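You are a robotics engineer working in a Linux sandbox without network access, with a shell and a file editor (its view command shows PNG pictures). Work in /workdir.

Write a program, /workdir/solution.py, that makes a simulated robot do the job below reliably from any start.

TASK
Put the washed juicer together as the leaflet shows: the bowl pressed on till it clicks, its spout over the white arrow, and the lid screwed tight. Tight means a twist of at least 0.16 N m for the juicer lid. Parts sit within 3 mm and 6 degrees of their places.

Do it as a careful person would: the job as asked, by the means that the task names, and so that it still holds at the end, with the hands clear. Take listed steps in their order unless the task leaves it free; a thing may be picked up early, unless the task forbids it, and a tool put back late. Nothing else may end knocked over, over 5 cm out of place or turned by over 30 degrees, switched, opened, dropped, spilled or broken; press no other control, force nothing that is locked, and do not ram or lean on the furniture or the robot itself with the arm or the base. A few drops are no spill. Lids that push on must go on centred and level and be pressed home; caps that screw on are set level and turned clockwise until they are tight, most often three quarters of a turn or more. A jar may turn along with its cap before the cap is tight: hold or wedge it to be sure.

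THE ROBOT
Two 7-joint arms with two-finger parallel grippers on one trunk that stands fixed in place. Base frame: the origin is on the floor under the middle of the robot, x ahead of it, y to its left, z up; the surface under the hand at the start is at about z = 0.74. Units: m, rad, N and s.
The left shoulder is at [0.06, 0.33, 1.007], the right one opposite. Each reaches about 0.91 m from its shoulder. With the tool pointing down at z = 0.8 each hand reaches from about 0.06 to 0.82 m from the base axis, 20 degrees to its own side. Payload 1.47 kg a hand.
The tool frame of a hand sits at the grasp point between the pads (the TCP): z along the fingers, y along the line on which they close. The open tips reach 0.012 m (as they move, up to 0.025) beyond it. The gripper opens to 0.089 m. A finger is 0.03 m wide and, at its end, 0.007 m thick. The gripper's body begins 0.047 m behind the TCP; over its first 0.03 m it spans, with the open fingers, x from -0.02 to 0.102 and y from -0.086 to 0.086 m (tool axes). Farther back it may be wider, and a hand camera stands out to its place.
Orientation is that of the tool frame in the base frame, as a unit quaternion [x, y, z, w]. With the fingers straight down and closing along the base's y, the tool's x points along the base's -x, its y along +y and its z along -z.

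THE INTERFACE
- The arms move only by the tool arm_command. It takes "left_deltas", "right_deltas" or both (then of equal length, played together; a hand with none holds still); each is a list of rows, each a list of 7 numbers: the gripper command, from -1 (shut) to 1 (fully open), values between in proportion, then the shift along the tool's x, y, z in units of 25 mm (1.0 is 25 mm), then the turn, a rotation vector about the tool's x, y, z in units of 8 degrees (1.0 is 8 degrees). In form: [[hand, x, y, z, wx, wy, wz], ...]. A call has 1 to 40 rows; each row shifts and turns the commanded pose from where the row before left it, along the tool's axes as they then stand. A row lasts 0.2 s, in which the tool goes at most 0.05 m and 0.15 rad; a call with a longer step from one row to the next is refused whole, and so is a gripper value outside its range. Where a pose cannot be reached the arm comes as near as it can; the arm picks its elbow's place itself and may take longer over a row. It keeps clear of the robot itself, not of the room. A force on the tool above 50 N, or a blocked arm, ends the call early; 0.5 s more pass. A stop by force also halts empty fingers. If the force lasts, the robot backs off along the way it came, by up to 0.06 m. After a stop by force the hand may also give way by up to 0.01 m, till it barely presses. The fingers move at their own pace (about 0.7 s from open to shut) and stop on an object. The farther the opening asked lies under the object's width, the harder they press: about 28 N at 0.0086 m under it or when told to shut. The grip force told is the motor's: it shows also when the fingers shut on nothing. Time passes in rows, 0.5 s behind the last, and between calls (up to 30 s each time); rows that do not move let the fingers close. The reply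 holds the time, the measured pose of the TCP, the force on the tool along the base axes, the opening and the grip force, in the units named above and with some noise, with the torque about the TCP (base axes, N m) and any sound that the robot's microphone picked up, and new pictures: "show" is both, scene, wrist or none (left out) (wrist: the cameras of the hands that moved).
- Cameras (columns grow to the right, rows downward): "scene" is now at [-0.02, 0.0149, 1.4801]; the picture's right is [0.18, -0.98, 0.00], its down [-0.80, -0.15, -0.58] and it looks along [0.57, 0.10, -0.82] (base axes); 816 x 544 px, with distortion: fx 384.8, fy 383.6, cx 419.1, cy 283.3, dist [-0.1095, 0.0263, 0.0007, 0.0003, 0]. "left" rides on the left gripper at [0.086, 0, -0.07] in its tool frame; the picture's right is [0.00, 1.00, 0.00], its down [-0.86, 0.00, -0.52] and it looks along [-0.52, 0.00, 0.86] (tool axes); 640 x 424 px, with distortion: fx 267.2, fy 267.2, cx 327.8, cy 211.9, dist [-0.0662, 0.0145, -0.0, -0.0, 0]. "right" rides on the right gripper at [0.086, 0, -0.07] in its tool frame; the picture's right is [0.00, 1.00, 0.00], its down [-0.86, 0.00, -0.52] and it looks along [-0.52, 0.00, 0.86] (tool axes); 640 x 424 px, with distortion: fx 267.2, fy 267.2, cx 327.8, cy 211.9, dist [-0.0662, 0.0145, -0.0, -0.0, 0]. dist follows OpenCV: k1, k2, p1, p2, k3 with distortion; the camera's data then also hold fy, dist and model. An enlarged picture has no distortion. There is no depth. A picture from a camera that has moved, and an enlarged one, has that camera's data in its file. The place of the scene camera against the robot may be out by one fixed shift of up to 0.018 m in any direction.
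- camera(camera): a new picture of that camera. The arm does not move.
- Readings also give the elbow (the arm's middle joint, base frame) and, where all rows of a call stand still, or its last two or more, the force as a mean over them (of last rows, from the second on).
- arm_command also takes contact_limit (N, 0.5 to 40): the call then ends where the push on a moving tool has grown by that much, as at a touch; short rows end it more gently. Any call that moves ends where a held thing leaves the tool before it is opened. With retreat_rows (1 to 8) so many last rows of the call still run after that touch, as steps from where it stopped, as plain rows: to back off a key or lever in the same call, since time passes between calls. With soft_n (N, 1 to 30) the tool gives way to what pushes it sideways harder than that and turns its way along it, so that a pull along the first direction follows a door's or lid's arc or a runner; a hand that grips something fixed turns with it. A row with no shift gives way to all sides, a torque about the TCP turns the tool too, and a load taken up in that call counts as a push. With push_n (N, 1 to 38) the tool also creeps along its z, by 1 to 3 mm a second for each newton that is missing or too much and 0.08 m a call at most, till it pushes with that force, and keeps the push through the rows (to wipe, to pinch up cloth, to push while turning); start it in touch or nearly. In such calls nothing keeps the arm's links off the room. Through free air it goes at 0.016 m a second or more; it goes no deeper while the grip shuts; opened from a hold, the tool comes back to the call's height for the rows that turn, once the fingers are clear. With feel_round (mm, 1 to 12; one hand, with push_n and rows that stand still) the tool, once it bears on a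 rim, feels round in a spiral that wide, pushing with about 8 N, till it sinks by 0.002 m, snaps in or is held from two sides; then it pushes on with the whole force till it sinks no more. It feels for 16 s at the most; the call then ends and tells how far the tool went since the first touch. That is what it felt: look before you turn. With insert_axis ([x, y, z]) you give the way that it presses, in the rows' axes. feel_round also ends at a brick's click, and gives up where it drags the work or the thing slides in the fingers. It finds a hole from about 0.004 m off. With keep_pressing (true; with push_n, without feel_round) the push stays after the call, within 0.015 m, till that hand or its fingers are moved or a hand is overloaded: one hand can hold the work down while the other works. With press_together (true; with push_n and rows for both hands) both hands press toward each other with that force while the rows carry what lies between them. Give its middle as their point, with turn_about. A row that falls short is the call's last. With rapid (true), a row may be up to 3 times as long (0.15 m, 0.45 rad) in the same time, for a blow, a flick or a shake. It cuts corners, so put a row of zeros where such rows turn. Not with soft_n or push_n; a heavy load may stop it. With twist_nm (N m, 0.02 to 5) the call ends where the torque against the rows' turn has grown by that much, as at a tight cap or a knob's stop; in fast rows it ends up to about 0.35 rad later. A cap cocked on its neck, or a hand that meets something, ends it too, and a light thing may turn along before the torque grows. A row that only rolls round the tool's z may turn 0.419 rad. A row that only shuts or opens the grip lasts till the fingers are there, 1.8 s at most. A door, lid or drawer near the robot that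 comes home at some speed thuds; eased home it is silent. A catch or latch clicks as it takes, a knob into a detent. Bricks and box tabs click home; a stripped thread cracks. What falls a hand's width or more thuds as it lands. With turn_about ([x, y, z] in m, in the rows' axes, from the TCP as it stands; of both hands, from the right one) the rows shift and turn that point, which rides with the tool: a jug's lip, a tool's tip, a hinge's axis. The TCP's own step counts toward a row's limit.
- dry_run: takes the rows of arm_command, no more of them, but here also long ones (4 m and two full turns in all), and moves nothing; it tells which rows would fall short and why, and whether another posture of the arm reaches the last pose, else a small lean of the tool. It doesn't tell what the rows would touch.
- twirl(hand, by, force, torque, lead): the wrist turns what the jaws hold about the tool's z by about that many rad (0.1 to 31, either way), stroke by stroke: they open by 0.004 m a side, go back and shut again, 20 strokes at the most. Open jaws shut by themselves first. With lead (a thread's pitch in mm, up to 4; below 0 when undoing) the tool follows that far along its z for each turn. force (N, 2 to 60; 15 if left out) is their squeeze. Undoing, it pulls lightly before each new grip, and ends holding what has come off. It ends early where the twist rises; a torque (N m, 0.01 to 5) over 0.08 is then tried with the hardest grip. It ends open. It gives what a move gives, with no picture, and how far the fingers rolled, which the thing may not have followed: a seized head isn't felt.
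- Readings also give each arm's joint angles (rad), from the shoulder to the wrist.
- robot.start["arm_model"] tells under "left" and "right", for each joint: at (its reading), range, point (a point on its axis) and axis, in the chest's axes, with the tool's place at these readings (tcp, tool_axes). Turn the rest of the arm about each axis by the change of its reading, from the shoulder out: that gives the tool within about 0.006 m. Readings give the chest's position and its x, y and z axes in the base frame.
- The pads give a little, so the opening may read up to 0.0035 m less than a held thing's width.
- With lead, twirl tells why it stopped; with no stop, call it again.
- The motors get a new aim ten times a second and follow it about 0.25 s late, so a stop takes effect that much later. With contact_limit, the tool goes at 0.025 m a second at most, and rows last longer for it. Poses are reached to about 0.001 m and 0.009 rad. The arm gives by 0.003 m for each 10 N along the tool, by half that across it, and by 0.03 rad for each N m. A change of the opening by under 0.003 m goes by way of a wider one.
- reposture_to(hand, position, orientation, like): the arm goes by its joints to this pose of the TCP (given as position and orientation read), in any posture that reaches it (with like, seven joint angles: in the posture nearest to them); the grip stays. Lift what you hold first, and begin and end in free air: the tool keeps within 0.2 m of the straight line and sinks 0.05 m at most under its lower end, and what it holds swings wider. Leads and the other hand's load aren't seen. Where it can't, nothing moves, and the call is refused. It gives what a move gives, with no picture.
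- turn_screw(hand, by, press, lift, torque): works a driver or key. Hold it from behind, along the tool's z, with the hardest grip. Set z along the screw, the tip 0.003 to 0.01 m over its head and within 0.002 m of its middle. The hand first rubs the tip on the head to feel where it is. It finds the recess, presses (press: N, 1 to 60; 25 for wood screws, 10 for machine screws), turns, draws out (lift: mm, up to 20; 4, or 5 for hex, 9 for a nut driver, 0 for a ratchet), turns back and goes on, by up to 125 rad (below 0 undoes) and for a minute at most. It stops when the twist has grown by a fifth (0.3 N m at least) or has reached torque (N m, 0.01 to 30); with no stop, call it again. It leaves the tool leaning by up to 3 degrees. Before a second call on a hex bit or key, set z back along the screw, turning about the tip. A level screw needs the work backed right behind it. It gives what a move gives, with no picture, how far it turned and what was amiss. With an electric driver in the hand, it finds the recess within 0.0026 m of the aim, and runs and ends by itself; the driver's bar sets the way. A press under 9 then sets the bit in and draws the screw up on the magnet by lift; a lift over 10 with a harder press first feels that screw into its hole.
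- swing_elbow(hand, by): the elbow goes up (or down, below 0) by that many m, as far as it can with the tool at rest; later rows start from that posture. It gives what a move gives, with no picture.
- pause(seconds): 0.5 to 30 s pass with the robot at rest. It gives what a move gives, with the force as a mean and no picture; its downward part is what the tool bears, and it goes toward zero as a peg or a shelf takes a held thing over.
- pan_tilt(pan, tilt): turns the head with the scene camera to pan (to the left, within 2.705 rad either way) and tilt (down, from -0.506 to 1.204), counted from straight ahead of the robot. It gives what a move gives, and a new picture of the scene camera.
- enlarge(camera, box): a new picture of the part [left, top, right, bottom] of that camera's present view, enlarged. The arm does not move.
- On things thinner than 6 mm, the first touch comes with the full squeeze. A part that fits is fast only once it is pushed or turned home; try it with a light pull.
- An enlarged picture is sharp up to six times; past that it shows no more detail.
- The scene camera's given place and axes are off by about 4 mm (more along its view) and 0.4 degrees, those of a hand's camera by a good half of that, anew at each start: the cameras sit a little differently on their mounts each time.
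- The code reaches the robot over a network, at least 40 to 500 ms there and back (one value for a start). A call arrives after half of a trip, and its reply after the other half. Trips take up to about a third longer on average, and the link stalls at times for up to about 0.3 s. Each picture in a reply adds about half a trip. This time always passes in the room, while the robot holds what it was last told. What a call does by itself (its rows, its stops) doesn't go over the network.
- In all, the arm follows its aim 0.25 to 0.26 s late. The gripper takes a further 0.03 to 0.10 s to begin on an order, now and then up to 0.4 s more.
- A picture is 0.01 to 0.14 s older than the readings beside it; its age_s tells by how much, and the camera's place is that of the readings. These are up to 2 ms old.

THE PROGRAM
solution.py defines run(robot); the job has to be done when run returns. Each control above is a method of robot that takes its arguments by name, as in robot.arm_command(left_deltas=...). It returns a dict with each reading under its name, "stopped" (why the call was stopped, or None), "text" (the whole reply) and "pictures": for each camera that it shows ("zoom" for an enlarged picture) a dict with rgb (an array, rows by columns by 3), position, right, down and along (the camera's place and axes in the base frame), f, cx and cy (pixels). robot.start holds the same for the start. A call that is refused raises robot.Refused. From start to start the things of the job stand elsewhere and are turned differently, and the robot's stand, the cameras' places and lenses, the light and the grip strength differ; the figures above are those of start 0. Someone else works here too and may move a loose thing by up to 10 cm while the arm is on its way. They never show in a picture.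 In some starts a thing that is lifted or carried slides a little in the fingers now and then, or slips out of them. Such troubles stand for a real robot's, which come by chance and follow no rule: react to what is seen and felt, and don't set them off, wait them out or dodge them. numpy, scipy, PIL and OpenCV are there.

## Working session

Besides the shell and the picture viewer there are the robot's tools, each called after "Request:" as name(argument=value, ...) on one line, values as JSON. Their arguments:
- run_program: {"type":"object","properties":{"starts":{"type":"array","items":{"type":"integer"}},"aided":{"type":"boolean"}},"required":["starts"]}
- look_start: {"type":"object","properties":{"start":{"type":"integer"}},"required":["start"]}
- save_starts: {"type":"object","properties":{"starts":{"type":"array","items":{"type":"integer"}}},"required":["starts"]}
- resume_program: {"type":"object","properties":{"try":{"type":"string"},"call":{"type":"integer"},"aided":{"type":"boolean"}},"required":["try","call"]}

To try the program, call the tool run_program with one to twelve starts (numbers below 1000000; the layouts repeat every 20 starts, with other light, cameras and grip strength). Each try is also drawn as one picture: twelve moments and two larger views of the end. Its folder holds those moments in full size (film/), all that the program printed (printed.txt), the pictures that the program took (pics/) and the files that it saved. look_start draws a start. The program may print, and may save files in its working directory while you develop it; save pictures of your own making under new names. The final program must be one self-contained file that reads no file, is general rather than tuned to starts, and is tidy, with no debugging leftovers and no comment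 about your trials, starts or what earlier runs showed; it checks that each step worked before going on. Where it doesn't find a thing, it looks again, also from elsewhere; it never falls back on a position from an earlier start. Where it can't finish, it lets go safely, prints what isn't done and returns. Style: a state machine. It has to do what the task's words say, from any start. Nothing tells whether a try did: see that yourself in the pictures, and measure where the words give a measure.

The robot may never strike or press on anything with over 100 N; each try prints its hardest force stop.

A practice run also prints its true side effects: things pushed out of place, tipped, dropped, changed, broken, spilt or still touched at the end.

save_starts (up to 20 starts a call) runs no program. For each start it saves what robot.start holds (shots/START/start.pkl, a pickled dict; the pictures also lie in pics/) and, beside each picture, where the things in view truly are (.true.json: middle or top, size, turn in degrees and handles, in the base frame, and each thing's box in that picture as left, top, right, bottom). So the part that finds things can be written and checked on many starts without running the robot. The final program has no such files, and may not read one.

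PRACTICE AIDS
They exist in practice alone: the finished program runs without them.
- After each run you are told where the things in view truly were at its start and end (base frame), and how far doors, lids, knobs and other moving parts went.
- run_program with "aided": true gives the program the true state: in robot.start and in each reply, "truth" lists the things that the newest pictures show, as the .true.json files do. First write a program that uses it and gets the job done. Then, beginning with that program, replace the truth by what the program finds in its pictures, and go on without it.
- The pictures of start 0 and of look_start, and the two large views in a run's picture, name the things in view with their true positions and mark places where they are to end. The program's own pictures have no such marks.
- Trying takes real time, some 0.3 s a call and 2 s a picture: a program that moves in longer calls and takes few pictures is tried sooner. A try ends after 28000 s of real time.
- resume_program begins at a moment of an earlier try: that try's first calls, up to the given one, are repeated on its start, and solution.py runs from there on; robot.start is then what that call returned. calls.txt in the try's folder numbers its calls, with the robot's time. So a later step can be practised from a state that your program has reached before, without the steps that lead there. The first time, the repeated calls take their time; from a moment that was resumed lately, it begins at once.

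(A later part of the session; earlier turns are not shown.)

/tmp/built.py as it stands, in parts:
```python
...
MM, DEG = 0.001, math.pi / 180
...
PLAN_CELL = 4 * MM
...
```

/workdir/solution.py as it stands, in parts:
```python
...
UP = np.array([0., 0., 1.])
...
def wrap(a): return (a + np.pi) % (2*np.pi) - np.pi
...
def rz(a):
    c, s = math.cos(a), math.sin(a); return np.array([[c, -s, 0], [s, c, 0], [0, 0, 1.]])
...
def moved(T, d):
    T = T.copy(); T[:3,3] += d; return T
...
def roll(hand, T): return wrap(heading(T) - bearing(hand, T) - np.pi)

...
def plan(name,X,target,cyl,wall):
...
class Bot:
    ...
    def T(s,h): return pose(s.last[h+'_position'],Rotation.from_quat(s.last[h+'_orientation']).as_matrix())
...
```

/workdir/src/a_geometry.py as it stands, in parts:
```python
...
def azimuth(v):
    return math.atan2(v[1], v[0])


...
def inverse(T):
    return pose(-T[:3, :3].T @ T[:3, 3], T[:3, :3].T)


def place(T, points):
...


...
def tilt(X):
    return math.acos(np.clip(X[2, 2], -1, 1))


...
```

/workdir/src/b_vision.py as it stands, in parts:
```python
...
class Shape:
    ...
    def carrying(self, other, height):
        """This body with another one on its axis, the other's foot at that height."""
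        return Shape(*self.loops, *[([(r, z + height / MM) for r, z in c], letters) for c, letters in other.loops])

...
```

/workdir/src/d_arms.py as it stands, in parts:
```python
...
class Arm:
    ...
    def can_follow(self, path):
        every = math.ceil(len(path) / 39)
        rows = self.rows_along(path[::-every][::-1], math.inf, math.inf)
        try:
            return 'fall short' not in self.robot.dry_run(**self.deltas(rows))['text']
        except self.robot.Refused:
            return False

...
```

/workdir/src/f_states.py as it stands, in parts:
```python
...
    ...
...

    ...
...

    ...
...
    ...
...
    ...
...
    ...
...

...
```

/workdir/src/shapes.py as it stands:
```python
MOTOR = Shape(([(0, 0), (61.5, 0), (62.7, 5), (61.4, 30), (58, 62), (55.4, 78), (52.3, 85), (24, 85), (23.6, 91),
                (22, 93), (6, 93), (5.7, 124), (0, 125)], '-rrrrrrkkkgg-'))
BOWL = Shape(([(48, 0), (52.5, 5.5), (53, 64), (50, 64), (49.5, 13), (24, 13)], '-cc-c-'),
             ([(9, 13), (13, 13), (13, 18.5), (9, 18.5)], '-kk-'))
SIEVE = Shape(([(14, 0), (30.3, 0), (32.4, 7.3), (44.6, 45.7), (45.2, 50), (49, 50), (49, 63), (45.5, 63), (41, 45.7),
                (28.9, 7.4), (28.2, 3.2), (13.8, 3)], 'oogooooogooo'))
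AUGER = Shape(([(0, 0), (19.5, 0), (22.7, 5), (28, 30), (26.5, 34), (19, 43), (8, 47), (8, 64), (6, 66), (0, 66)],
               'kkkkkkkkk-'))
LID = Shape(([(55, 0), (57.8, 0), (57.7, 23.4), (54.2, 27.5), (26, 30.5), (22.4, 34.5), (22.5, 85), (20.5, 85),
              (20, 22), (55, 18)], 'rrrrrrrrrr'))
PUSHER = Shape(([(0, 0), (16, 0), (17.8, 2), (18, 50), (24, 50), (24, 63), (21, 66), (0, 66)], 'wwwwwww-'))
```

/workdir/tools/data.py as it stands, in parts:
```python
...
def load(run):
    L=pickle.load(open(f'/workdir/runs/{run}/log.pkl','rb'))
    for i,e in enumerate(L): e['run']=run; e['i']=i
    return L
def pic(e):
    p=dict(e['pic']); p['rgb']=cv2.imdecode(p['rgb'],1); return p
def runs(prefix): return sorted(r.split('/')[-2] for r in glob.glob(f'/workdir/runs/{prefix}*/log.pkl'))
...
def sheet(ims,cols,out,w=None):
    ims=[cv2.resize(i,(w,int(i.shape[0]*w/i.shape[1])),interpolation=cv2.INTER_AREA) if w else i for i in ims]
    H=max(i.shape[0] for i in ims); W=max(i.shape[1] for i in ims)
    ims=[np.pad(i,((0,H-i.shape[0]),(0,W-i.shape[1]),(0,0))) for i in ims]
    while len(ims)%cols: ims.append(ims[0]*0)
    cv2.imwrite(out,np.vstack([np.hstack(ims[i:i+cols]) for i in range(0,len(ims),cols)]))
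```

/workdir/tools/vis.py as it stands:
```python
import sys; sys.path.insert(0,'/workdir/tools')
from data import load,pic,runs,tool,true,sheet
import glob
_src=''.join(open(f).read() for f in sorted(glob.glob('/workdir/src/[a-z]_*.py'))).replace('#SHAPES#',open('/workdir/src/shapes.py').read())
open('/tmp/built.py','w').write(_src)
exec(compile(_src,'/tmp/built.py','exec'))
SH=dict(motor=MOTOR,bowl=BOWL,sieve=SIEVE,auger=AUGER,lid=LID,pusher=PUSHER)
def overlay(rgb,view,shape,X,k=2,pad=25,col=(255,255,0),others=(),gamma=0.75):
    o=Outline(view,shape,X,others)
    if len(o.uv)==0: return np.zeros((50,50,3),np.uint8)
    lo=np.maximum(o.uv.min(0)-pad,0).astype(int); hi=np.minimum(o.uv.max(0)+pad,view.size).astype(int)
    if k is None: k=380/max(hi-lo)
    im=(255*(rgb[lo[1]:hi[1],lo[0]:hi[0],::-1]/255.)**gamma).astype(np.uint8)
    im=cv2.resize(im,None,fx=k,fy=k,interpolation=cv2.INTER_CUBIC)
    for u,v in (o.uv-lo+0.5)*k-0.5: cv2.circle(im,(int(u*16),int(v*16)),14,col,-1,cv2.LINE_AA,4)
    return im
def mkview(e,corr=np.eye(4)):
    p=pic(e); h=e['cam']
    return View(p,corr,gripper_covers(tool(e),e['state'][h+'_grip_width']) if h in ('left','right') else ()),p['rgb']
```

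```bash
        Part('bowl', BOWL, CLEAR, 0.35, 0.085, 8 * MM, 20 * DEG, 30 * DEG,
             (Grip(0.043, 0.005, 0.034, (0, 10, 20), 0.051), Grip(0.049, 0.005, 0.034, (30, *steep), 0.051))),
        Part('sieve', SIEVE, ORANGE, 0.55, 0.099, 3 * MM, 15 * DEG, 20 * DEG,
             (Grip(0.053, 0.007, 0.03, (0, 8, 15), 0.046), Grip(0.05, 0.007, 0.03, (25, 35, 45, 55, 70), 0.046),
              Grip(0.0, 0.068, 0.089, (105, 120, 135, 150)))),
        Part('auger', AUGER, BLACK, 0.4, 0.1045, 24 * MM, 30 * DEG, 15 * DEG,
             (Grip(0.049, 0.016, 0.045, (0, 10, 20, 30, *steep)), Grip(0.016, 0.054, 0.08, (60, 75, 90, 105)))),
        Part('lid', LID, RED, 0.55, 0.14, 8.5 * MM, 20 * DEG, 30 * DEG,
             (Grip(0.046, 0.045, 0.072, (0, 7, 14, 20, 30, *steep)),)),
        Part('pusher', PUSHER, WHITE, 0.5, 0.1745, 8 * MM, 30 * DEG, 8 * DEG,
             (Grip(0.051, 0.048, 0.074, (0, 10, 20, 30, *steep)), Grip(0.015, 0.036, 0.07, (90, 105, 120, 135, 150))))]


@dataclass
class Plan:
    cost: float
    arm: Arm
    grip: Grip
    grasp: np.ndarray           # the tool's pose in the part's frame
    goal: np.ndarray            # the part's pose at the end
    seating: bool


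SPINS = np.array([pose(R=rz(angle)) for angle in np.arange(0, 360, 15) * DEG])
NOZZLE = Shape(([(0, 0), (12, 0), (12, 42), (0, 42)], 'kkk-'))
NOZZLE_POSES = [pose((0.052, 0, 0.019), turn([0, 90 * DEG, 0])), pose((0, 0.036, 0.026), turn([-90 * DEG, 0, 0]))]


class Table:
    """What a view from the head shows of the table: the leaflet that stands on it, clutter, and free places."""

    def __init__(self, view, motor, things, front):
        kernel = np.ones((3, 3), np.uint8)
        green = overhead(view, view.table) > 0.5
        bare = cv2.morphologyEx(np.uint8(green & (overhead(view, view.light) > -0.7)), cv2.MORPH_OPEN, kernel)
        behind = abs(PLAN[0, :, 1] - motor[1, 3]) < 0.12
        self.leaflet = float(np.percentile((PLAN[..., 0] * bare).max(0)[behind], 60)) - 6 * MM
        self.leaflet = max(self.leaflet, motor[0, 3] + 2 * MOTOR.radius)
        unknown = cv2.erode(np.uint8(overhead(view, uncovered(view, things)) > 0.5), kernel, iterations=2)
        clutter = cv2.morphologyEx(unknown * ~green * (PLAN[..., 0] > front), cv2.MORPH_OPEN, kernel)
        self.clutter = cv2.distanceTransform(1 - clutter, cv2.DIST_L2, 5) * PLAN_CELL
        self.free = cv2.distanceTransform(bare, cv2.DIST_L2, 5) * PLAN_CELL * (PLAN[..., 0] > front)

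    def gap(self, centres, radii, things):
        """The least distance of the spheres from the things and from the leaflet, which leans back."""
        x, z = centres[..., 0], centres[..., 2] - TABLE
        gap = np.maximum(0.93 * (self.leaflet + 0.4 * z - x), z - 0.27)
        return np.minimum((gap - radii).min(-1), gap_to(centres, radii, things))

    def clutter_gap(self, centres, radii):
        cells = np.clip(np.round((centres - PLAN[0, 0])[..., :2] / PLAN_CELL), 0, np.array(PLAN.shape[:2]) - 1).astype(int)
        above = np.maximum(centres[..., 2] - TABLE - 0.045, 0)
        return (np.hypot(self.clutter[cells[..., 0], cells[..., 1]], above) - radii).min(-1)

    def places(self, radius, near):
        """Well spread free places for a thing of that radius, the nearest first."""
        chosen, free = [], PLAN[self.free > radius + 0.025]
        for spot in free[np.argsort(np.linalg.norm(free - near, axis=1))]:
            if len(chosen) < 14 and all(np.linalg.norm(spot - other) > 0.05 for other in chosen):
                chosen.append(spot)
        return chosen


def gap_to(centres, radii, things):
    gaps = [(shape.distance(place(inverse(X), centres)) - radii).min(-1) for shape, X in things]
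    return np.min(gaps + [np.ones(centres.shape[:-2])], 0)


def backed(T, back, up=0.0):
    """The poses drawn back along the tool and raised."""
    T = T.copy()
    T[..., :3, 3] += up * UP - back * T[..., :3, 2]
    return T


class Planner:
    """Chooses the hand and the grasp for one part, and where to take it."""

    def __init__(self, table, part, things, stack):
        self.table, self.part, self.things, self.stack = table, part, things, stack
        self.top = max(place(X, shape.cage)[:, 2].max() for shape, X in things + stack)

    def strain(self, arm, T, width, rise, keep_off, close_by):
        """What speaks against each of the poses T: infinite where the hand can't go there and rise from there."""
        centres, radii = arm.spheres(T, width)
        spare, roll = np.minimum(arm.spare(T), arm.spare(backed(T, 0, rise))), abs(arm.roll(T))
        gap, lean = self.table.gap(centres, radii, keep_off), np.arccos(np.clip(-T[..., 2, 2], -1, 1))
        inward = (T[..., :2, 2] * unit(arm.shoulder[:2] - T[..., :2, 3])).sum(-1).clip(0)
        possible = ((spare > 6 * MM) & (roll < arm.ROLL) & (gap > 3 * MM) & (gap_to(centres, radii, close_by) > MM)
                    & ((centres[..., 2] - radii).min(-1) > TABLE + 1.5 * MM) & (abs(T[..., 2, 1]) < 0.35) & (lean < 1.4))
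        cost = (30 * (0.04 - spare).clip(0) + 60 * (0.03 - gap).clip(0) + 0.1 * roll + (roll - 2.2).clip(0)
                + 40 * (0.015 - self.table.clutter_gap(centres, radii)).clip(0) + 0.7 * lean + lean ** 4 + 3 * inward ** 2)
        return np.where(possible, cost, np.inf)

    def picks(self, arms):
        """For each hand and grip: the grasps all round the part, and their costs."""
        part, own = self.part, [(self.part.shape, self.part.X)]
        spins = pose(R=rz(azimuth(part.X[2, :3]))) @ SPINS
        aloft = place(part.X, part.shape.cage)[:, 2].min() > TABLE + 0.04
        keep_off, close_by = (self.things, own + self.stack) if aloft else (self.things + self.stack, own)
        for arm in arms:
            for grip in part.grips:
                for lean, G in grip.poses():
                    T = part.X @ spins @ G
                    cost = np.maximum(self.strain(arm, T, grip.opening, 0.03, keep_off, close_by),
                                      self.strain(arm, backed(T, 0.035), grip.opening, 0, keep_off, close_by))
                    if np.isfinite(cost).any():
                        yield arm, grip, lean, G, spins, cost

    def to_seat(self, arms, seat):
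        rise = self.stack[0][0].height - self.part.seat + 0.015
        for arm, grip, lean, G, spins, pick in self.picks(arms):
            if grip is self.part.grips[0] and abs(lean) < self.part.steepest + DEG:
                put = self.strain(arm, seat @ spins @ G, grip.width + 0.014, rise, self.things, [])
                i, j = [np.argmin(pick + put)] * 2 if self.part.shape is BOWL else (np.argmin(pick), np.argmin(put))
                cost = pick[i] + put[j] + 10 * abs(lean) * (self.part.shape is LID)
                yield Plan(cost, arm, grip, spins[i] @ G, seat @ spins[j] @ inverse(spins[i]), True)

    def to_table(self, arms):
        spots = self.spots()
        for arm, grip, _, G, spins, pick in self.picks(arms):
            for plan in self.set_downs(arm, grip, spins[np.argmin(pick)] @ G, spots):
                plan.cost += pick.min()
                yield plan

    def spots(self):
        radius = self.part.shape.radius + 0.035 * (self.part.shape is BOWL)
        return self.table.places(radius, self.part.X[:3, 3])

    def set_downs(self, arm, grip, grasp, spots):
        """Ways to leave the held part on the table: upright if that can be, else ready to be stood up next."""
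        shape, (_, motor) = self.part.shape, self.stack[0]
        square = pose(R=rz(-heading(grasp)))
        sign = 1 if (square @ grasp)[0, 2] > 0 else -1
        tilts = [(0, 0), (self.part.rocks, 1.5)]
        tilts += [(t, 10 + 3 * t) for t in shape.rest_tilts()[1:] if t < tilt(self.part.X) + 10 * DEG]
        for angle, cost in tilts if spots else ():
            at = np.array([pose(spot * [1, 1, 0]) for spot in spots])[:, None]
            goals = (at @ SPINS @ shape.resting(np.zeros(3), sign * angle) @ square).reshape(-1, 4, 4)
            costs = (self.strain(arm, goals @ grasp, grip.opening, 0.04, self.things + self.stack, [])
                     + 4 * np.linalg.norm(goals[:, :2, 3] - (motor[:2, 3] + arm.shoulder[:2] * [0, 1] - [0.2, 0]) * [1, 0.5], axis=1)
                     + 2 * np.linalg.norm(goals[:, :2, 3] - self.part.X[:2, 3], axis=1)
                     + 2 * (angle > self.part.rocks) * (goals[:, :2, 2] * unit(goals[:, :2, 3] - arm.shoulder[:2])).sum(1))
            yield Plan(cost + costs.min(), arm, grip, grasp, goals[np.argmin(costs)], False)

    def free_path(self, arm, A, B, width):
        """A way for the empty hand that keeps off everything, or None."""
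        things = self.things + self.stack + [(self.part.shape, self.part.X)] * (self.part.X is not None)
        ends = self.table.gap(*arm.spheres(np.array([A, B]), width), things).min()
        for height in (TABLE + 0.15, self.top + 0.06, self.top + 0.1):
            path = arm.route(A, B, height)
            if self.table.gap(*arm.spheres(np.array(path), width), things).min() > min(0.02, ends - 3 * MM):
                return path
        return None

    def carry_path(self, arm, A, B, grasp, width):
        """A way over everything for the hand with the part, or None. Under an overhang it first draws aside."""
        load = place(inverse(grasp), self.part.shape.cage)
        hang = max((T[2, 3] - place(T, load)[:, 2].min()) for T in (A, B))

        def gaps(poses):
            poses, things = np.array(poses), self.things + self.stack
            return np.minimum(self.table.gap(*arm.spheres(poses, width), things),
                              self.table.gap(place(poses, load), 0, things))

        away = unit((place(A, load).mean(0) - self.stack[0][1][:3, 3]) * [1, 1, 0])
        for first in (A, moved(A, 0.01 * UP + 0.045 * away)):
            for clear in (0.015, 0.04):
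                path = [first] + arm.route(first, B, self.top + clear + hang)
                if gaps(path).min() > min(5 * MM, gaps([A, B]).min() - 3 * MM):
                    return path
        return None

    def workable(self, plan):
        """Whether the ways to the part and on to its goal are free, and the arm can follow them."""
        arm, pick, put = plan.arm, self.part.X @ plan.grasp, plan.goal @ plan.grasp
        there = self.free_path(arm, arm.T, hover(arm, pick), plan.grip.opening)
        onward = self.carry_path(arm, pick, self.above_goal(plan), plan.grasp, plan.grip.width)
        return bool(there and onward) and arm.can_follow(there + [backed(pick, 0.04), pick] + onward + [put])

    def above_goal(self, plan):
        rise = self.stack[0][0].height - self.part.seat + 0.015 if plan.seating else 0.03
        return backed(plan.goal @ plan.grasp, 0, rise)


def hover(arm, pick):
    return arm.within_reach(backed(pick, 0.04, 0.06))


def cheapest(plans, count):
    return sorted((plan for plan in plans if math.isfinite(plan.cost)), key=lambda plan: plan.cost)[:count]


E
cat > src/f_states.py <<'E'
# ---------------------------------------------------------------- the state machine

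class Assembly:
    """Each state is a method that returns the next state; any Trouble leads to recover."""

    HEAD_TILT = 0.9
    WORKSPACE = np.array([(x, y, TABLE + z) for x in (0.33, 0.9) for y in (-0.4, 0.45) for z in (0, 0.06)])
    MAX_ROUNDS = 10
    TIGHT = 0.33

    def __init__(self, robot):
        self.robot = robot
        self.arms = [Arm(robot, side) for side in ('left', 'right')]
        self.arm = self.arms[0]
        self.todo = juicer_parts()
        self.base = Part('motor', MOTOR, RED, 0.55)
        self.nozzles, self.faults = [], []
        self.head_shift, self.front = np.zeros(3), math.inf
        self.table = self.plan = self.scene = None
        self.arrow_known = False
        self.rounds = self.misses = 0

    def run(self):
        state = self.survey
        while state:
            try:
                state = state()
            except (Trouble, self.robot.Refused) as trouble:
                print(f'{state.__name__}: {trouble}')
                self.rounds += 1
                state = self.report if self.rounds > self.MAX_ROUNDS + 4 else self.recover

    # ------------------------------------------------------------ what is known

    @property
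    def part(self):
        return self.todo[0]

    @property
    def axis(self):
        return self.base.X[:3, 3]

    def things(self, without=None):
        return [(p.shape, p.X) for p in (self.base, *self.todo) if p is not without and p.X is not None]

    def planner(self):
        stack = [(self.base.shape, self.base.X)] + [(NOZZLE, self.base.X @ X) for X in self.nozzles]
        return Planner(self.table, self.part, [(p.shape, p.X) for p in self.todo[1:] if p.X is not None], stack)

    def height_over_seat(self):
        return (self.arm.T @ inverse(self.plan.grasp))[2, 3] - TABLE - self.part.seat

    def use(self, arm):
        for other in self.arms:
            if other is not arm:
                other.park()
        self.arm = arm

    # ------------------------------------------------------------ looking

    def turn_head(self, pan):
        self.scene = View(self.robot.pan_tilt(pan=pan, tilt=self.HEAD_TILT)['pictures']['scene'])
        self.scene.T = moved(self.scene.T, self.head_shift)
        return self.scene

    def enlarged(self, points):
        uv = np.clip(self.scene.project(points), 0, self.scene.size)
        box = [int(edge) for edge in (*uv.min(0), *uv.max(0))]
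        view = View(self.robot.enlarge(camera='scene', box=box)['pictures']['zoom'])
        view.T = moved(view.T, self.head_shift)
        return view

    def locate(self, view, part, doubt, anywhere=True):
        """Finds the part in the view, first where it was, then standing elsewhere, then fallen over."""
        others, shape = self.things(part), part.shape
        matches = [] if part.X is None else [follow_up(view, shape, part.X, others, doubt)]
        if not part.shown(best_of(matches), 0.8):
            area = PLAN[..., 0] < (self.table.leaflet if self.table else self.WORKSPACE[:, 0].max())
            spots = blobs(view, shape, part.colour, others, area)
            matches.append(find_standing(view, shape, spots, others))
            if anywhere and not part.shown(best_of(matches), 0.9):
                matches.append(find_fallen(view, shape, spots[:4], others))
                matches.append(find_on_top(view, shape, self.base.shape, self.base.X, part.seat))
        match = best_of(match for match in matches if part.shown(match))
        if not part.shown(match):
            return False
        X = match.X if part.X is None else swung_onto(part.X, match.X)
        if shape is BOWL and tilt(X) < 30 * DEG:
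            angle, seen = spout_turn(view, X)
            if seen < 0.3:
                return False
            X = X @ pose(R=rz(angle))
        part.X = X
        return True

    def watch(self, doubt):
        """Looks at the part from the hand till it is seen at rest. Returns how far it is from where it was."""
        part, first, unseen = self.part, self.part.X, 0
        for _ in range(6):
            before = part.X
            if not self.locate(self.arm.look(), part, doubt):
                unseen += 1
                if unseen == 2:
                    break
            elif displacement(part.shape, before, part.X) < 1.5 * doubt:
                return displacement(part.shape, first, part.X)
        raise Trouble(f'the {part.name} is not where it was')

    def look_in_hand(self):
        """Measures anew how the part sits in the fingers."""
        part, arm = self.part, self.arm
        view = arm.look()
        X = arm.T @ inverse(self.plan.grasp)
        match = follow_in_hand(view, part.shape, X, arm.T)
        if not part.shown(match, 0.85):
            wide = follow_in_hand(view, part.shape, X, arm.T, 3)
            match = best_of([match, follow_in_hand(view, part.shape, wide.X, arm.T)])
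        if not part.shown(match, 0.55):
            raise Trouble(f'the {part.name} has shifted in the fingers')
        X = match.X
        if part.shape is BOWL and self.plan.seating:
            angle, seen = spout_turn(view, X, 20 * DEG)
            X = X @ pose(R=rz(angle * (seen > 0.25)))
        self.plan.grasp = inverse(X) @ arm.T
        return view, X

    # ------------------------------------------------------------ states: finding things

    def survey(self):
        for arm in (self.arm, *self.arms):
            arm.park()
        if not self.todo or self.rounds > self.MAX_ROUNDS:
            return self.report
        self.turn_head(0.0)
        view, before = self.enlarged(self.WORKSPACE), self.base.X
        if not self.locate(view, self.base, 5 * MM, anywhere=False):
            if not any(self.locate(self.turn_head(pan), self.base, 5 * MM, anywhere=False) for pan in (0.4, -0.4)):
                raise Trouble('the motor is not to be seen')
        if before is not None and apart(before, self.base.X) < 8 * MM:
            self.base.X = before
        elif self.base.shape is MOTOR:
            self.arrow_known = False
        for part in sorted(self.todo, key=lambda p: -p.shape.radius):
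            self.locate(view, part, 5 * MM, anywhere=part is self.part)
        if self.table is None:
            self.front = min(X[0, 3] for _, X in self.things())
        self.table = Table(view, self.base.X, self.things(), self.front)
        if not self.arrow_known:
            return self.read_arrow
        if any(arm.correction is None for arm in self.arms):
            return self.calibrate_hands
        return self.search if self.part.X is None else self.choose

    def read_arrow(self):
        view = self.enlarged(place(self.base.X, 1.2 * MOTOR.cage - 0.01 * UP))
        match = fit(view, MOTOR, self.base.X, freedoms((2 * MM, 2 * MM, 15 * MM), axes=view.T[:3, :3]), rounds=4)
        angle, seen = arrow_turn(view, match.X)
        if self.base.shown(match):
            self.head_shift = self.head_shift + (TABLE - match.X[2, 3]) * UP
            self.base.X = pose([*match.X[:2, 3], TABLE], match.X[:3, :3])
            if seen > 0.3:
                self.base.X, self.arrow_known = self.base.X @ pose(R=rz(angle)), True
        return self.calibrate_hands

    def calibrate_hands(self):
        """Each hand camera looks at the motor from three sides, which shows how it sits on its mount."""
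        for arm in self.arms:
            if arm.correction is not None and self.arrow_known:
                continue
            self.use(arm)
            views = []
            for roll, back in ((-2.2, 0.0), (0.0, 0.05), (2.2, 0.0)):
                arm.follow(arm.route(arm.T, viewpoint(arm, self.axis + 0.085 * UP, 0.105 + back, roll, back), 0.95))
                views.append(arm.look())
            correction, X, seen = calibrate(views, self.base.X)
            if seen < 0.8 * self.base.edges:
                raise Trouble('the motor has moved')
            if arm is self.arms[0] and arm.correction is None:
                self.head_shift = self.head_shift + X[:3, 3] - self.axis
            arm.correction, self.base.X = correction, X
            angle, seen = max((arrow_turn(view, X) for view in views), key=lambda found: found[1])
            if seen > 0.3 and not self.arrow_known:
                self.base.X, self.arrow_known = X @ pose(R=rz(angle)), True
        if not self.arrow_known:
            raise Trouble('the arrow is not to be seen')
        return self.survey

    def search(self):
        """Looks for the part to both sides with the head, then round the juicer with the hands."""
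        for pan in (0.35, -0.35):
            if self.locate(self.turn_head(pan), self.part, 5 * MM):
                return self.choose
        for arm in self.arms:
            self.use(arm)
            side = np.sign(arm.shoulder[1])
            for ahead, aside, roll in ((0.06, 0.15, 2.0), (0.06, 0.15, -2.0), (-0.12, 0.15, 0.0), (0.0, 0.3, 0.0)):
                T = viewpoint(arm, self.axis + [ahead, side * aside, 0], 0.27, side * roll)
                path = self.planner().free_path(arm, arm.T, T, arm.width)
                if path:
                    arm.follow(path)
                    if self.locate(arm.look(), self.part, 5 * MM):
                        return self.choose
        self.rounds += self.MAX_ROUNDS // 2
        raise Trouble(f'the {self.part.name} is not to be seen')

    # ------------------------------------------------------------ states: fetching a part

    def choose(self):
        planner, seat = self.planner(), moved(self.base.X, self.part.seat * UP)
        for plans in (planner.to_seat(self.arms, seat), planner.to_table(self.arms)):
            for plan in cheapest(plans, 15):
                if planner.workable(plan):
                    self.plan, self.misses = plan, 0
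                    self.use(plan.arm)
                    return self.approach
        self.rounds += 2
        raise Trouble(f'no way to take hold of the {self.part.name}')

    def approach(self):
        arm, plan = self.arm, self.plan
        path = self.planner().free_path(arm, arm.T, hover(arm, self.part.X @ plan.grasp), plan.grip.opening)
        if not path:
            raise Trouble('the way to the part is not free')
        arm.set_opening(plan.grip.opening)
        arm.follow(path)
        return self.plan_anew() if self.watch(8 * MM) > 12 * MM else self.close_in

    def close_in(self):
        arm, part, grasp = self.arm, self.part, self.plan.grasp
        for _ in range(4):
            if arm.feel(arm.within_reach(backed(part.X @ grasp, 0.04)), 5):
                raise Trouble('the hand touched something')
            shift = self.watch(3 * MM)
            if shift < 12 * MM:
                arm.follow([arm.within_reach(backed(part.X @ grasp, 0.035))])
                touched = arm.feel(part.X @ grasp, 4)
                shift = self.watch(3 * MM)
                off = place(inverse(part.X @ grasp), arm.T[:3, 3])
                if shift < 4 * MM and np.linalg.norm(off) < 6 * MM:
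                    return self.take_hold
                arm.follow([arm.within_reach(backed(arm.T, 0.04))], 0.015)
                if touched and shift < 4 * MM:
                    raise Trouble('the fingers touched something')
            if shift > 12 * MM:
                return self.plan_anew()
        raise Trouble(f'the {part.name} does not stay in place')

    def plan_anew(self):
        self.arm.follow([self.arm.within_reach(backed(self.arm.T, 0, max(0.0, TABLE + 0.16 - self.arm.T[2, 3])))])
        self.rounds += 0.25
        return self.survey if self.rounds > self.MAX_ROUNDS else self.choose

    def take_hold(self):
        arm, part, plan = self.arm, self.part, self.plan
        arm.move_fingers(0)
        if not 0.5 * plan.grip.width < arm.width < plan.grip.width + 9 * MM or arm.width < plan.grip.width - 9 * MM:
            raise Trouble(f'the fingers did not close on the {part.name}')
        match = follow_up(arm.look(), part.shape, part.X, self.things(part), 2 * MM)
        part.X = match.X if part.shown(match, 0.7) else part.X
        plan.grasp, arm.holding = inverse(part.X) @ arm.T, plan.grip.width
        if arm.feel(backed(arm.T, 0, 8 * MM), 8):
            if plan.seating and abs(self.height_over_seat()) < part.slack + 4 * MM:
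                return self.fasten
            raise Trouble(f'the {part.name} is stuck')
        return self.carry

    def carry(self):
        arm, plan, planner = self.arm, self.plan, self.planner()
        above = planner.above_goal(plan)
        beside = arm.within_reach(moved(above, -0.07 * above[:3, 0] * [1, 1, 0]))
        for end in (beside, above) if plan.seating else (above,):
            path = planner.carry_path(arm, arm.T, end, plan.grasp, plan.grip.width)
            if path and (end is above or arm.can_follow(path + [above])):
                arm.follow(path, 0.03)
                return self.align if plan.seating else self.set_down
        raise Trouble(f'the way for the {self.part.name} is not free')

    def set_down(self):
        arm, plan = self.arm, self.plan
        self.look_in_hand()
        arm.follow([arm.within_reach(backed(plan.goal @ plan.grasp, 0, 0.02))], 0.02)
        arm.feel(backed(plan.goal @ plan.grasp, 0, -6 * MM), 3)
        return self.let_go

    def let_go(self):
        self.arm.move_fingers(self.plan.grip.opening)
        self.arm.follow([self.arm.within_reach(backed(self.arm.T, 0.05))], 0.015)
        self.part.X = None
        self.rounds += 1
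        return self.survey

    # ------------------------------------------------------------ states: putting a part in

    def align(self):
        """Measures the part and the stack in one picture, so that the errors of camera and arm cancel."""
        arm, plan, base = self.arm, self.plan, self.base
        view, X = self.look_in_hand()
        match = follow_up(view, base.shape, base.X, [(self.part.shape, X)], 2.5 * MM)
        if base.shown(match, 0.5):
            base.X = pose([*match.X[:2, 3], TABLE], base.X[:3, :3])
        elif not self.misses:
            raise Trouble('the juicer is not where it was')
        plan.goal = pose([*self.axis[:2], TABLE + self.part.seat], plan.goal[:3, :3])
        heights = [base.shape.height - self.part.seat + 0.012] + [0.012] * (self.part.shape is BOWL)
        for height in heights:
            T = backed(plan.goal @ plan.grasp, 0, height)
            if height == heights[0]:
                arm.follow(arm.route(arm.T, T, T[2, 3]), 0.02)
            elif arm.feel(T, 4):
                break
            self.look_in_hand()
            arm.follow([arm.within_reach(backed(plan.goal @ plan.grasp, 0, height - 2 * MM))], 0.02)
        return self.insert

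    def insert(self):
        arm, plan = self.arm, self.plan
        arm.feel(backed(plan.goal @ plan.grasp, 0, -4 * MM), 4)
        if self.height_over_seat() > self.part.slack:
            arm.press(8, 3, feel_round=4)
        return self.fasten if self.height_over_seat() < self.part.slack else self.try_again

    def try_again(self):
        self.misses += 1
        if self.arm.feel(self.arm.within_reach(backed(self.arm.T, 0, self.planner().above_goal(self.plan)[2, 3]
                                                      - self.arm.T[2, 3])), 10):
            raise Trouble(f'the {self.part.name} is stuck')
        if self.misses > 2:
            raise Trouble(f'the {self.part.name} does not go in')
        return self.carry

    def fasten(self):
        return {BOWL: self.press_bowl, AUGER: self.key_auger, LID: self.screw_lid}.get(self.part.shape, self.release)

    def press_bowl(self):
        arm = self.arm
        for force in (12, 20, 30):
            if 'snap' in arm.heard:
                return self.release
            arm.press(force, 6)
        if 'snap' in arm.heard or arm.feel(backed(arm.T, 0, 0.02), 35):
            return self.release
        return self.try_again

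    def key_auger(self):
        """Turns the auger under a light push till it drops onto the shaft and meets it, then to the middle of its play."""
        arm = self.arm
        sign = max((-1, 1), key=lambda sign: arm.room_to_turn(sign, self.axis, arm.ROLL))
        for feel_round in (False, True):
            if feel_round:
                arm.press(8, 3, feel_round=3)
                sign = -sign
            room = min(arm.room_to_turn(sign, self.axis, arm.ROLL), 70 * DEG)
            met = arm.twist(sign * room, 3 * DEG, self.axis, push_n=5, twist_nm=0.12)
            if met:
                arm.twist(-sign * 19 * DEG, 4 * DEG, self.axis, still=4, push_n=5)
            if self.height_over_seat() < 5 * MM:
                return self.release
        return self.try_again

    def screw_lid(self):
        arm, turned_by = self.arm, 0.0
        while turned_by < 3.5 * math.pi:
            room, before = arm.room_to_turn(-1, self.axis, arm.ROLL - 0.45), arm.T
            if room > 15 * DEG:
                if arm.twist(-room, 0.14, self.axis, push_n=5, twist_nm=0.2):
                    turned_by += (heading(before) - heading(arm.T) + 0.2) % (2 * math.pi) - 0.2
                    break
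            turned_by += max(room, 15 * DEG)
            self.grip_lid_anew(1)
        if self.height_over_seat() < 3.5 * MM:
            return self.tighten_lid
        while turned_by > -0.5:
            self.grip_lid_anew(-1)
            room = min(arm.room_to_turn(1, self.axis, arm.ROLL - 0.45), turned_by + 0.6)
            arm.twist(room, 0.14, self.axis)
            turned_by -= max(room, 15 * DEG)
        return self.try_again

    def grip_lid_anew(self, sign):
        """Opens, turns the hand that way as far as it goes, and takes hold of the lid again."""
        arm, plan = self.arm, self.plan
        height = TABLE + self.part.seat + self.height_over_seat()
        arm.move_fingers(plan.grip.width + 0.018)
        arm.twist(sign * arm.room_to_turn(sign, self.axis, arm.ROLL - 0.2), 0.14, self.axis)
        lid = arm.T @ inverse(plan.grasp)
        arm.follow([pose([*self.axis[:2], height], turn(righting(lid)) @ lid[:3, :3]) @ plan.grasp])
        arm.move_fingers(0)
        arm.holding = plan.grip.width

    def tighten_lid(self):
        arm = self.arm
        for _ in range(16):
            if arm.room_to_turn(-1, self.axis, arm.ROLL) < 4 * DEG:
                self.grip_lid_anew(1)
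            arm.twist(-2.5 * DEG, 1.25 * DEG, self.axis, still=3)
            if arm.torque[2] + np.cross(arm.T[:3, 3] - self.axis, arm.force)[2] > self.TIGHT:
                return self.release
        raise Trouble('the lid does not get tight')

    def release(self):
        arm = self.arm
        arm.move_fingers(self.plan.grip.width + 0.016)
        arm.follow([backed(arm.T, 0, 0.03), arm.within_reach(backed(arm.T, 0, 0.06))], 0.015)
        return self.check

    def check(self):
        part, base, view = self.part, self.base, self.arm.look()
        match = fit(view, part.shape, self.plan.goal, tumbling(self.plan.goal, 2 * MM, 2 * MM, 1.5 * DEG),
                    [(base.shape, base.X)])
        if not part.shown(match, 0.45) or displacement(part.shape, self.plan.goal, match.X) > 5 * MM:
            raise Trouble(f'the {part.name} does not sit in its place')
        if part.shape is BOWL:
            angle, seen = spout_turn(view, self.plan.goal, 20 * DEG)
            self.faults += ['the spout is not over the arrow'] * (seen > 0.3 and abs(angle) > 6 * DEG)
            self.nozzles = [moved(X, part.seat * UP) for X in NOZZLE_POSES]
        base.shape = base.shape.carrying(part.shape, part.seat)
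        self.todo.pop(0)
        self.rounds = 0
        return self.survey

    # ------------------------------------------------------------ states: when something went wrong

    def recover(self):
        arm = self.arm
        if arm.holding:
            return self.put_back if self.plan.seating else self.lower
        if self.plan and self.todo and not arm.parked:
            self.part.X = None
            arm.move_fingers(self.plan.grip.opening)
            arm.feel(arm.within_reach(backed(arm.T, 0.035, 0.015)), 15)
        return self.survey

    def put_back(self):
        arm, planner, held = self.arm, self.planner(), self.plan
        held.seating = False
        for plan in cheapest(planner.set_downs(arm, held.grip, held.grasp, planner.spots()), 4):
            path = planner.carry_path(arm, arm.T, planner.above_goal(plan), plan.grasp, plan.grip.width)
            if path and arm.can_follow(path):
                if arm.feel(arm.within_reach(backed(arm.T, 0, 0.01)), 10):
                    break
                self.plan = plan
                return self.carry
        return self.lower

    def lower(self):
        """Lowers what is held straight down until it rests on something."""
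        self.arm.feel(backed(self.arm.T, 0, TABLE + 0.03 - self.arm.T[2, 3]), 3)
        return self.let_go

    def report(self):
        faults = self.faults + [f'the {part.name} is not in its place' for part in self.todo]
        print('Not done: ' + '; '.join(faults) + '.' if faults else 'The juicer is put together.')


def viewpoint(arm, point, distance, roll, back=0.0):
    """A pose of the hand that far from the point and aimed at it, leaning no more than its reach asks."""
    toward = azimuth(point - arm.shoulder)
    for lean in np.arange(0, 55, 5) * DEG:
        R = turn(lean * level(toward - math.pi / 2)) @ rz(toward + math.pi + roll) @ DOWN
        T = pose(point - distance * R[:, 2] - back * R[:, 0], R)
        if arm.spare(T) > 0.02:
            break
    return arm.within_reach(T)


def run(robot):
    Assembly(robot).run()
E
python3 - <<'E'
a=open('/workdir/src/a_geometry.py').read()
a=a.replace('''    return np.asarray(points) @ T[:3, :3].T + T[:3, 3]
''','''    """The points as the pose T carries them, or as each of an array of poses does."""
    return np.asarray(points) @ np.swapaxes(T[..., :3, :3], -1, -2) + (T[:3, 3] if T.ndim == 2 else T[..., None, :3, 3])


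def heading(T):
    """How far the y axis is turned about the vertical."""
    return np.arctan2(-T[..., 0, 1], T[..., 1, 1])
''')
a+='''def swung_onto(A, B):
    """The pose on the axis of B that is least turned from A."""
    square = np.cross(A[:3, 2], B[:3, 2])
    angle = math.atan2(np.linalg.norm(square), A[:3, 2] @ B[:3, 2])
    return pose(B[:3, 3], turn(unit(square) * angle) @ A[:3, :3]) if angle < 3 else B


def displacement(shape, A, B):
    """How far the foot or the top of a body lies apart between two poses."""
    ends = np.outer([0, shape.height], UP)
    return float(np.linalg.norm(place(A, ends) - place(B, ends), axis=1).max())


'''
open('/workdir/src/a_geometry.py','w').write(a)
b=open('/workdir/src/b_vision.py').read()
b=b.replace("""pose(picture['position'], np.array([picture[k] for k in ('right', 'down', 'along')]).T)
""","camera_pose(picture)\n").replace('''class View:''','''def camera_pose(picture):
    return pose(picture['position'], np.array([picture[k] for k in ('right', 'down', 'along')]).T)


class View:''')
open('/workdir/src/b_vision.py','w').write(b)
d=open('/workdir/src/d_arms.py').read().replace("View(robot.start['pictures'][side]).given","camera_pose(robot.start['pictures'][side])")
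open('/workdir/src/d_arms.py','w').write(d)
E
python3 - <<'E'
import pickle
s=pickle.load(open('/workdir/shots/0/start.pkl','rb')); print(list(s.keys())); p=s['pictures']['left']; print({k:v for k,v in p.items() if k!='rgb'})
E
grep -h "left the tool\|as much as" -r runs/016_start13/printed.txt | head -3; head -c 600 runs/016_start13/calls.txt
```

```text
['stopped', 'text', 'time', 'left_position', 'left_orientation', 'left_force', 'left_wrist_torque', 'left_grip_width', 'left_gripper_force', 'left_joint angles', 'left_elbow', 'right_position', 'right_orientation', 'right_force', 'right_wrist_torque', 'right_grip_width', 'right_gripper_force', 'right_joint angles', 'right_elbow', 'chest position', 'chest axes', 'head pan, tilt', 'pictures', 'arm_model']
{'position': array([0.3498, 0.1599, 1.1154]), 'right': array([-0.001,  1.   , -0.001]), 'down': array([0.8559, 0.0014, 0.5171]), 'along': array([ 5.171e-01, -4.000e-04, -8.559e-01]), 'f': 267.2, 'cx': 327.8, 'cy': 211.9, 'fy': 267.2, 'dist': array([-0.0662,  0.0145, -0.    , -0.    ,  0.    ]), 'model': 'radial', 'age_s': 0.051}
  .. bowl 75.7 [] stopped in row 8 (left hand): the held thing left the tool; the commanded pose is now the measured one
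!! LOST bowl [0.564 0.19  0.947] stopped in row 8 (left hand): the held thing left the tool; the commanded pose is now the measured one
  .. bowl 117.7 ['heard: snap'] stopped in row 12 (left hand): the force on the tool changed by as much as was asked; the commanded pose now lies on the row's line, as far along as the tool got
1 3.8 s reposture_to
2 7.7 s reposture_to
3 9.2 s pan_tilt
4 9.8 s enlarge
5 10.4 s enlarge
6 16.4 s arm_command
7 16.8 s camera
8 20.9 s arm_command
9 21.4 s camera
10 25.5 s arm_command
11 25.9 s camera
12 32.4 s arm_command
13 34.3 s reposture_to
14 40.2 s arm_command
15 40.6 s camera
16 44.7 s arm_command
17 45.0 s camera
18 49.2 s arm_command
19 49.6 s camera
20 56.4 s arm_command
21 59.9 s reposture_to
22 65.6 s arm_command
23 66.0 s camera
24 67.5 s arm_command
25 68.0 s camera
26 70.8 s arm_command
27 71.2 s camera
28 72.8 s arm_command
29 73.2 s camera
30 75.7 s arm_command
31 78.5 s 
```

```bash
cd /workdir; cat > dev/wrap.py <<'E'


# ======================= development wrapper (not part of the final program)
import pickle, traceback, time as _time
class Spy:
    def __init__(s, robot):
        s.r=robot; s.start=robot.start; s.Refused=robot.Refused; s.LOG=[]; s.truth={}; s.last=robot.start; s.tag='start'; s.name=None; s.n=0; s.out=open('trace.txt','w'); s.take(robot.start,'start'); s.hook=None
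    def say(s,*a): print('%3d %6.1f'%(s.n,s.last['time']),*a,file=s.out); s.out.flush()
    def take(s,r,call):
        for t in r.get('truth') or []: s.truth[t['name'].replace('juicer ','')]=t
        if 'left_position' in r: s.last=r
        ex=[l for l in r['text'].split('\n') if l.startswith('heard') or 'out of reach' in l or 'fall short' in l]
        st=r.get('stopped')
        if ex or (st and 'as much as was asked' not in st): s.say('    ..',call,[e[:150] for e in ex],(st or '')[:130])
        for c,p in (r.get('pictures') or {}).items():
            q=dict(p); q['rgb']=cv2.imencode('.png',p['rgb'])[1]
            s.LOG.append(dict(tag=s.tag,name=s.name,n=s.n,cam=c,pic=q,truth=dict(s.truth),seen=[t['name'] for t in r.get('truth') or []],state={k:v for k,v in s.last.items() if k not in ('pictures','truth','arm_model')}))
    def __getattr__(s,k):
        def call(**kw):
            r=getattr(s.r,k)(**kw); s.n+=1; s.take(r,k); return r
        return call
def _true(spy,n):
    t=spy.truth.get(n)
    if not t: return None
    c=np.array(t['centre'])
    if n=='bowl' and t['tilt']<10: c=c+rz(t['yaw']*DEG)@[-0.0110,0.0212,0]
    return c,t['tilt'],t['yaw']
def _watch(A,spy):
    def traced(name):
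        f=getattr(Assembly,name)
        def g(self):
            spy.tag=name; spy.name=self.todo[0].name if self.todo else None; k=len(spy.LOG); t0=_time.process_time()
            try:
                h=globals().get('HOOK')
                nxt=h(self,spy,name) if h else None
                return nxt or f(self)
            except Exception as e:
                spy.say('  !!',name,repr(e)[:200]); raise
            finally:
                s='%-8s %-6s %s'%(name[:8],spy.name,self.arm.side[0]); p=self.todo[0] if self.todo else None
                if p and p.name==spy.name:
                    X=self.arm.T@inverse(self.plan.grasp) if self.arm.holding else p.X
                    if X is not None:
                        m=place(X,p.shape.middle); s+=' at %s t%.0f'%(np.round(m*1e3).astype(int),tilt(X)/DEG); tr=_true(spy,p.name)
                        if tr and len(spy.LOG)>k and name!='align':
                            s+=' err %s t%d'%(np.round((m-tr[0])*1e3,1),tr[1])
                            if p.name=='bowl': s+=' yaw %.1f'%(wrap(azimuth(X[:3,0])-(tr[2]-90)*DEG)/DEG)
                    if self.arm.holding: s+=' w %.1f over %.1f'%(self.arm.width*1e3,self.height_over_seat()*1e3)
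                if name=='choose' and self.plan:
                    P=self.plan; T=p.X@P.grasp; U=P.goal@P.grasp
                    s+=' plan c%.1f seat%d lam%.0f lean %.0f/%.0f roll %.1f/%.1f goal %s t%.0f'%(P.cost,P.seating,180-tilt(P.grasp)/DEG,180-tilt(T)/DEG,180-tilt(U)/DEG,P.arm.roll(T),P.arm.roll(U),np.round(P.goal[:3,3],2),tilt(P.goal)/DEG)
                if name in('calibrate_hands','read_arrow'): s+=' motor %s %.1f'%(np.round(self.axis*1e3,1),wrap(azimuth(self.base.X[:3,0])-np.pi)/DEG)
                if name=='survey' and self.table: s+=' leaflet %.3f'%self.table.leaflet
                if name.endswith('lid') or name=='key_auger': s+=' tq %.2f'%self.arm.torque[2]
                spy.say(s,'(%.1fs)'%(_time.process_time()-t0))
                for e in spy.LOG[k:]: e['X']={q.name:q.X for q in (self.base,*self.todo)}; e['corr']={a.side:a.correction for a in self.arms}; e['shift']=self.head_shift
        g.__name__=name; return g
    names='survey read_arrow calibrate_hands search choose approach close_in take_hold carry set_down let_go align insert try_again press_bowl key_auger screw_lid tighten_lid release check recover put_back lower'.split()
    return type('Traced',(A,),{n:traced(n) for n in names if hasattr(A,n)})
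def run(robot):
    spy=Spy(robot)
    try: _watch(Assembly,spy)(spy).run()
    except Exception: spy.say(traceback.format_exc()); print('CRASH')
    finally: pickle.dump(spy.LOG,open('log.pkl','wb'))
E
cat > tools/build.py <<'E'
import sys,glob
src=''.join(open(f).read() for f in sorted(glob.glob('/workdir/src/[a-z]_*.py'))).replace('#SHAPES#',open('/workdir/src/shapes.py').read())
src+=''.join(open('/workdir/dev/%s.py'%a).read() for a in sys.argv[1:])
compile(src,'solution.py','exec'); open('/workdir/solution.py','w').write(src); print(src.count('\n'),'lines')
E
python3 tools/build.py wrap; python3 -m pyflakes solution.py 2>&1 | head
cat > /tmp/t10.py <<'E'
import sys; sys.path.insert(0,'/workdir/tools')
from vis import *
import pickle,time
class R:
    Refused=KeyError
    def __init__(s,L): s.L=L; s.start=pickle.load(open('/workdir/shots/0/start.pkl','rb')); s.k=0
    def pan_tilt(s,**k): return dict(pictures=dict(scene=pic(s.L[0])))
    def enlarge(s,**k): return dict(pictures=dict(zoom=pic(s.L[1 if k['box'][2]-k['box'][0]>200 else 2])))
    def dry_run(s,**k): return dict(text='')
ims=[]
for r in runs('016'):
    L=load(r); A=Assembly(R(L))
    for a in A.arms: a.parked=True; a.T=a.rest; a.correction=np.eye(4)
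    t=time.time(); A.survey(); A.read_arrow(); A.survey(); print(r,'leaflet-motor %.3f'%(A.table.leaflet-A.axis[0]),round(time.time()-t,1))
    im=np.dstack([A.table.clutter<0.001,A.table.free>0.08,A.table.free>0.001]).astype(np.uint8)*200; im[int((A.table.leaflet-0.2)/PLAN_CELL)]=255; ims.append(im[::-1,::-1])
    while A.todo:
        t=time.time(); A.choose(); P=A.plan; p=A.part; T=p.X@P.grasp; U=P.goal@P.grasp
        print('   %s %s c%.1f s%d lam%.0f roll %.1f/%.1f %.1fs'%(p.name,P.arm.side[0],P.cost,P.seating,180-tilt(P.grasp)/DEG,P.arm.roll(T),P.arm.roll(U),time.time()-t),end='')
        A.base.shape=A.base.shape.carrying(p.shape,p.seat); A.nozzles=[moved(X,0.085*UP) for X in NOZZLE_POSES]; A.todo.pop(0)
    print()
sheet(ims,4,'/tmp/s.png')
E
python3 /tmp/t10.py
```

```text
1518 lines
python3.13: No module named pyflakes
016_start0 leaflet-motor 0.217 2.0
   bowl l c0.2 s1 lam0 roll 1.8/-0.1 0.1s   sieve r c0.0 s1 lam0 roll 0.1/0.0 0.2s   auger r c0.3 s1 lam10 roll 0.1/-0.0 0.1s   lid l c0.1 s1 lam0 roll -0.6/0.1 0.1s   pusher r c0.0 s1 lam0 roll 0.1/-0.0 0.1s
016_start11 leaflet-motor 0.193 1.7
   bowl l c0.7 s1 lam20 roll -1.0/1.2 0.1s   sieve r c0.2 s1 lam8 roll -0.4/-0.1 0.2s   auger r c0.3 s1 lam10 roll 0.1/0.1 0.1s   lid r c1.0 s1 lam0 roll 0.0/0.1 0.1s   pusher r c1.1 s1 lam30 roll 0.4/0.1 0.1s
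016_start13 leaflet-motor 0.235 1.9
   bowl l c0.3 s1 lam0 roll -2.0/1.0 0.1s   sieve r c0.1 s1 lam0 roll -0.5/-0.5 0.2s   auger l c0.6 s1 lam10 roll 0.4/-0.0 0.1s   lid l c0.0 s1 lam0 roll 0.0/-0.0 0.1s   pusher r c0.3 s1 lam10 roll -0.1/-0.0 0.1s
016_start15 leaflet-motor 0.188 2.2
   bowl l c0.2 s1 lam0 roll -1.9/0.1 0.1s   sieve l c0.1 s1 lam0 roll -0.6/-0.0 0.2s   auger r c1.3 s1 lam30 roll 1.0/-0.1 0.1s   lid l c0.0 s1 lam0 roll 0.0/-0.1 0.1s   pusher l c0.4 s1 lam10 roll -1.2/-0.1 0.1s
016_start26 leaflet-motor 0.223 2.0
   bowl l c0.0 s1 lam0 roll -0.1/0.1 0.1s   sieve r c0.1 s1 lam0 roll 0.0/-0.5 0.2s   auger l c0.3 s1 lam0 roll -1.1/-0.0 0.1s   lid l c0.2 s1 lam0 roll -0.1/-0.0 0.1s   pusher r c0.3 s1 lam10 roll -0.0/-0.0 0.1s
016_start3 leaflet-motor 0.198 2.0
   bowl l c0.0 s1 lam0 roll -0.2/0.0 0.1s   sieve l c0.0 s1 lam0 roll 0.0/0.0 0.2s   auger r c0.6 s1 lam10 roll -1.5/1.6 0.1s   lid l c0.0 s1 lam0 roll -0.0/-0.0 0.1s   pusher l c0.1 s1 lam0 roll 0.5/-0.0 0.1s
016_start31 leaflet-motor 0.192 1.9
   bowl l c0.7 s1 lam20 roll -1.0/1.2 0.1s   sieve r c0.1 s1 lam0 roll -0.9/-0.3 0.2s   auger r c0.3 s1 lam10 roll 0.1/-0.1 0.1s   lid r c0.5 s1 lam0 roll 0.1/-0.1 0.1s   pusher r c1.1 s1 lam30 roll 0.4/-0.2 0.1s
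016_start35 leaflet-motor 0.191 5.6
   bowl l c0.2 s1 lam0 roll -1.8/0.2 0.1s   sieve l c0.1 s1 lam0 roll -0.6/-0.0 0.2s   auger r c1.0 s1 lam30 roll 1.0/-0.1 0.1s   lid l c0.0 s1 lam0 roll 0.0/-0.1 0.1s   pusher l c0.4 s1 lam10 roll -1.2/-0.1 0.1s
016_start37 leaflet-motor 0.188 1.9
   bowl l c0.5 s1 lam10 roll -0.1/0.8 0.1s   sieve r c0.1 s1 lam0 roll -0.0/-0.6 0.2s   auger r c0.3 s1 lam10 roll 0.0/0.1 0.1s   lid r c0.9 s1 lam0 roll -0.0/0.1 0.1s   pusher r c0.9 s1 lam20 roll 1.4/2.1 0.1s
016_start5 leaflet-motor 0.234 1.9
   bowl r c0.7 s1 lam20 roll -0.4/1.6 0.1s   sieve r c0.0 s1 lam0 roll -0.0/-0.0 0.2s   auger r c0.5 s1 lam20 roll -0.1/-0.1 0.1s   lid r c0.0 s1 lam0 roll 0.1/-0.1 0.1s   pusher r c0.9 s1 lam30 roll 0.1/-0.1 0.1s
```

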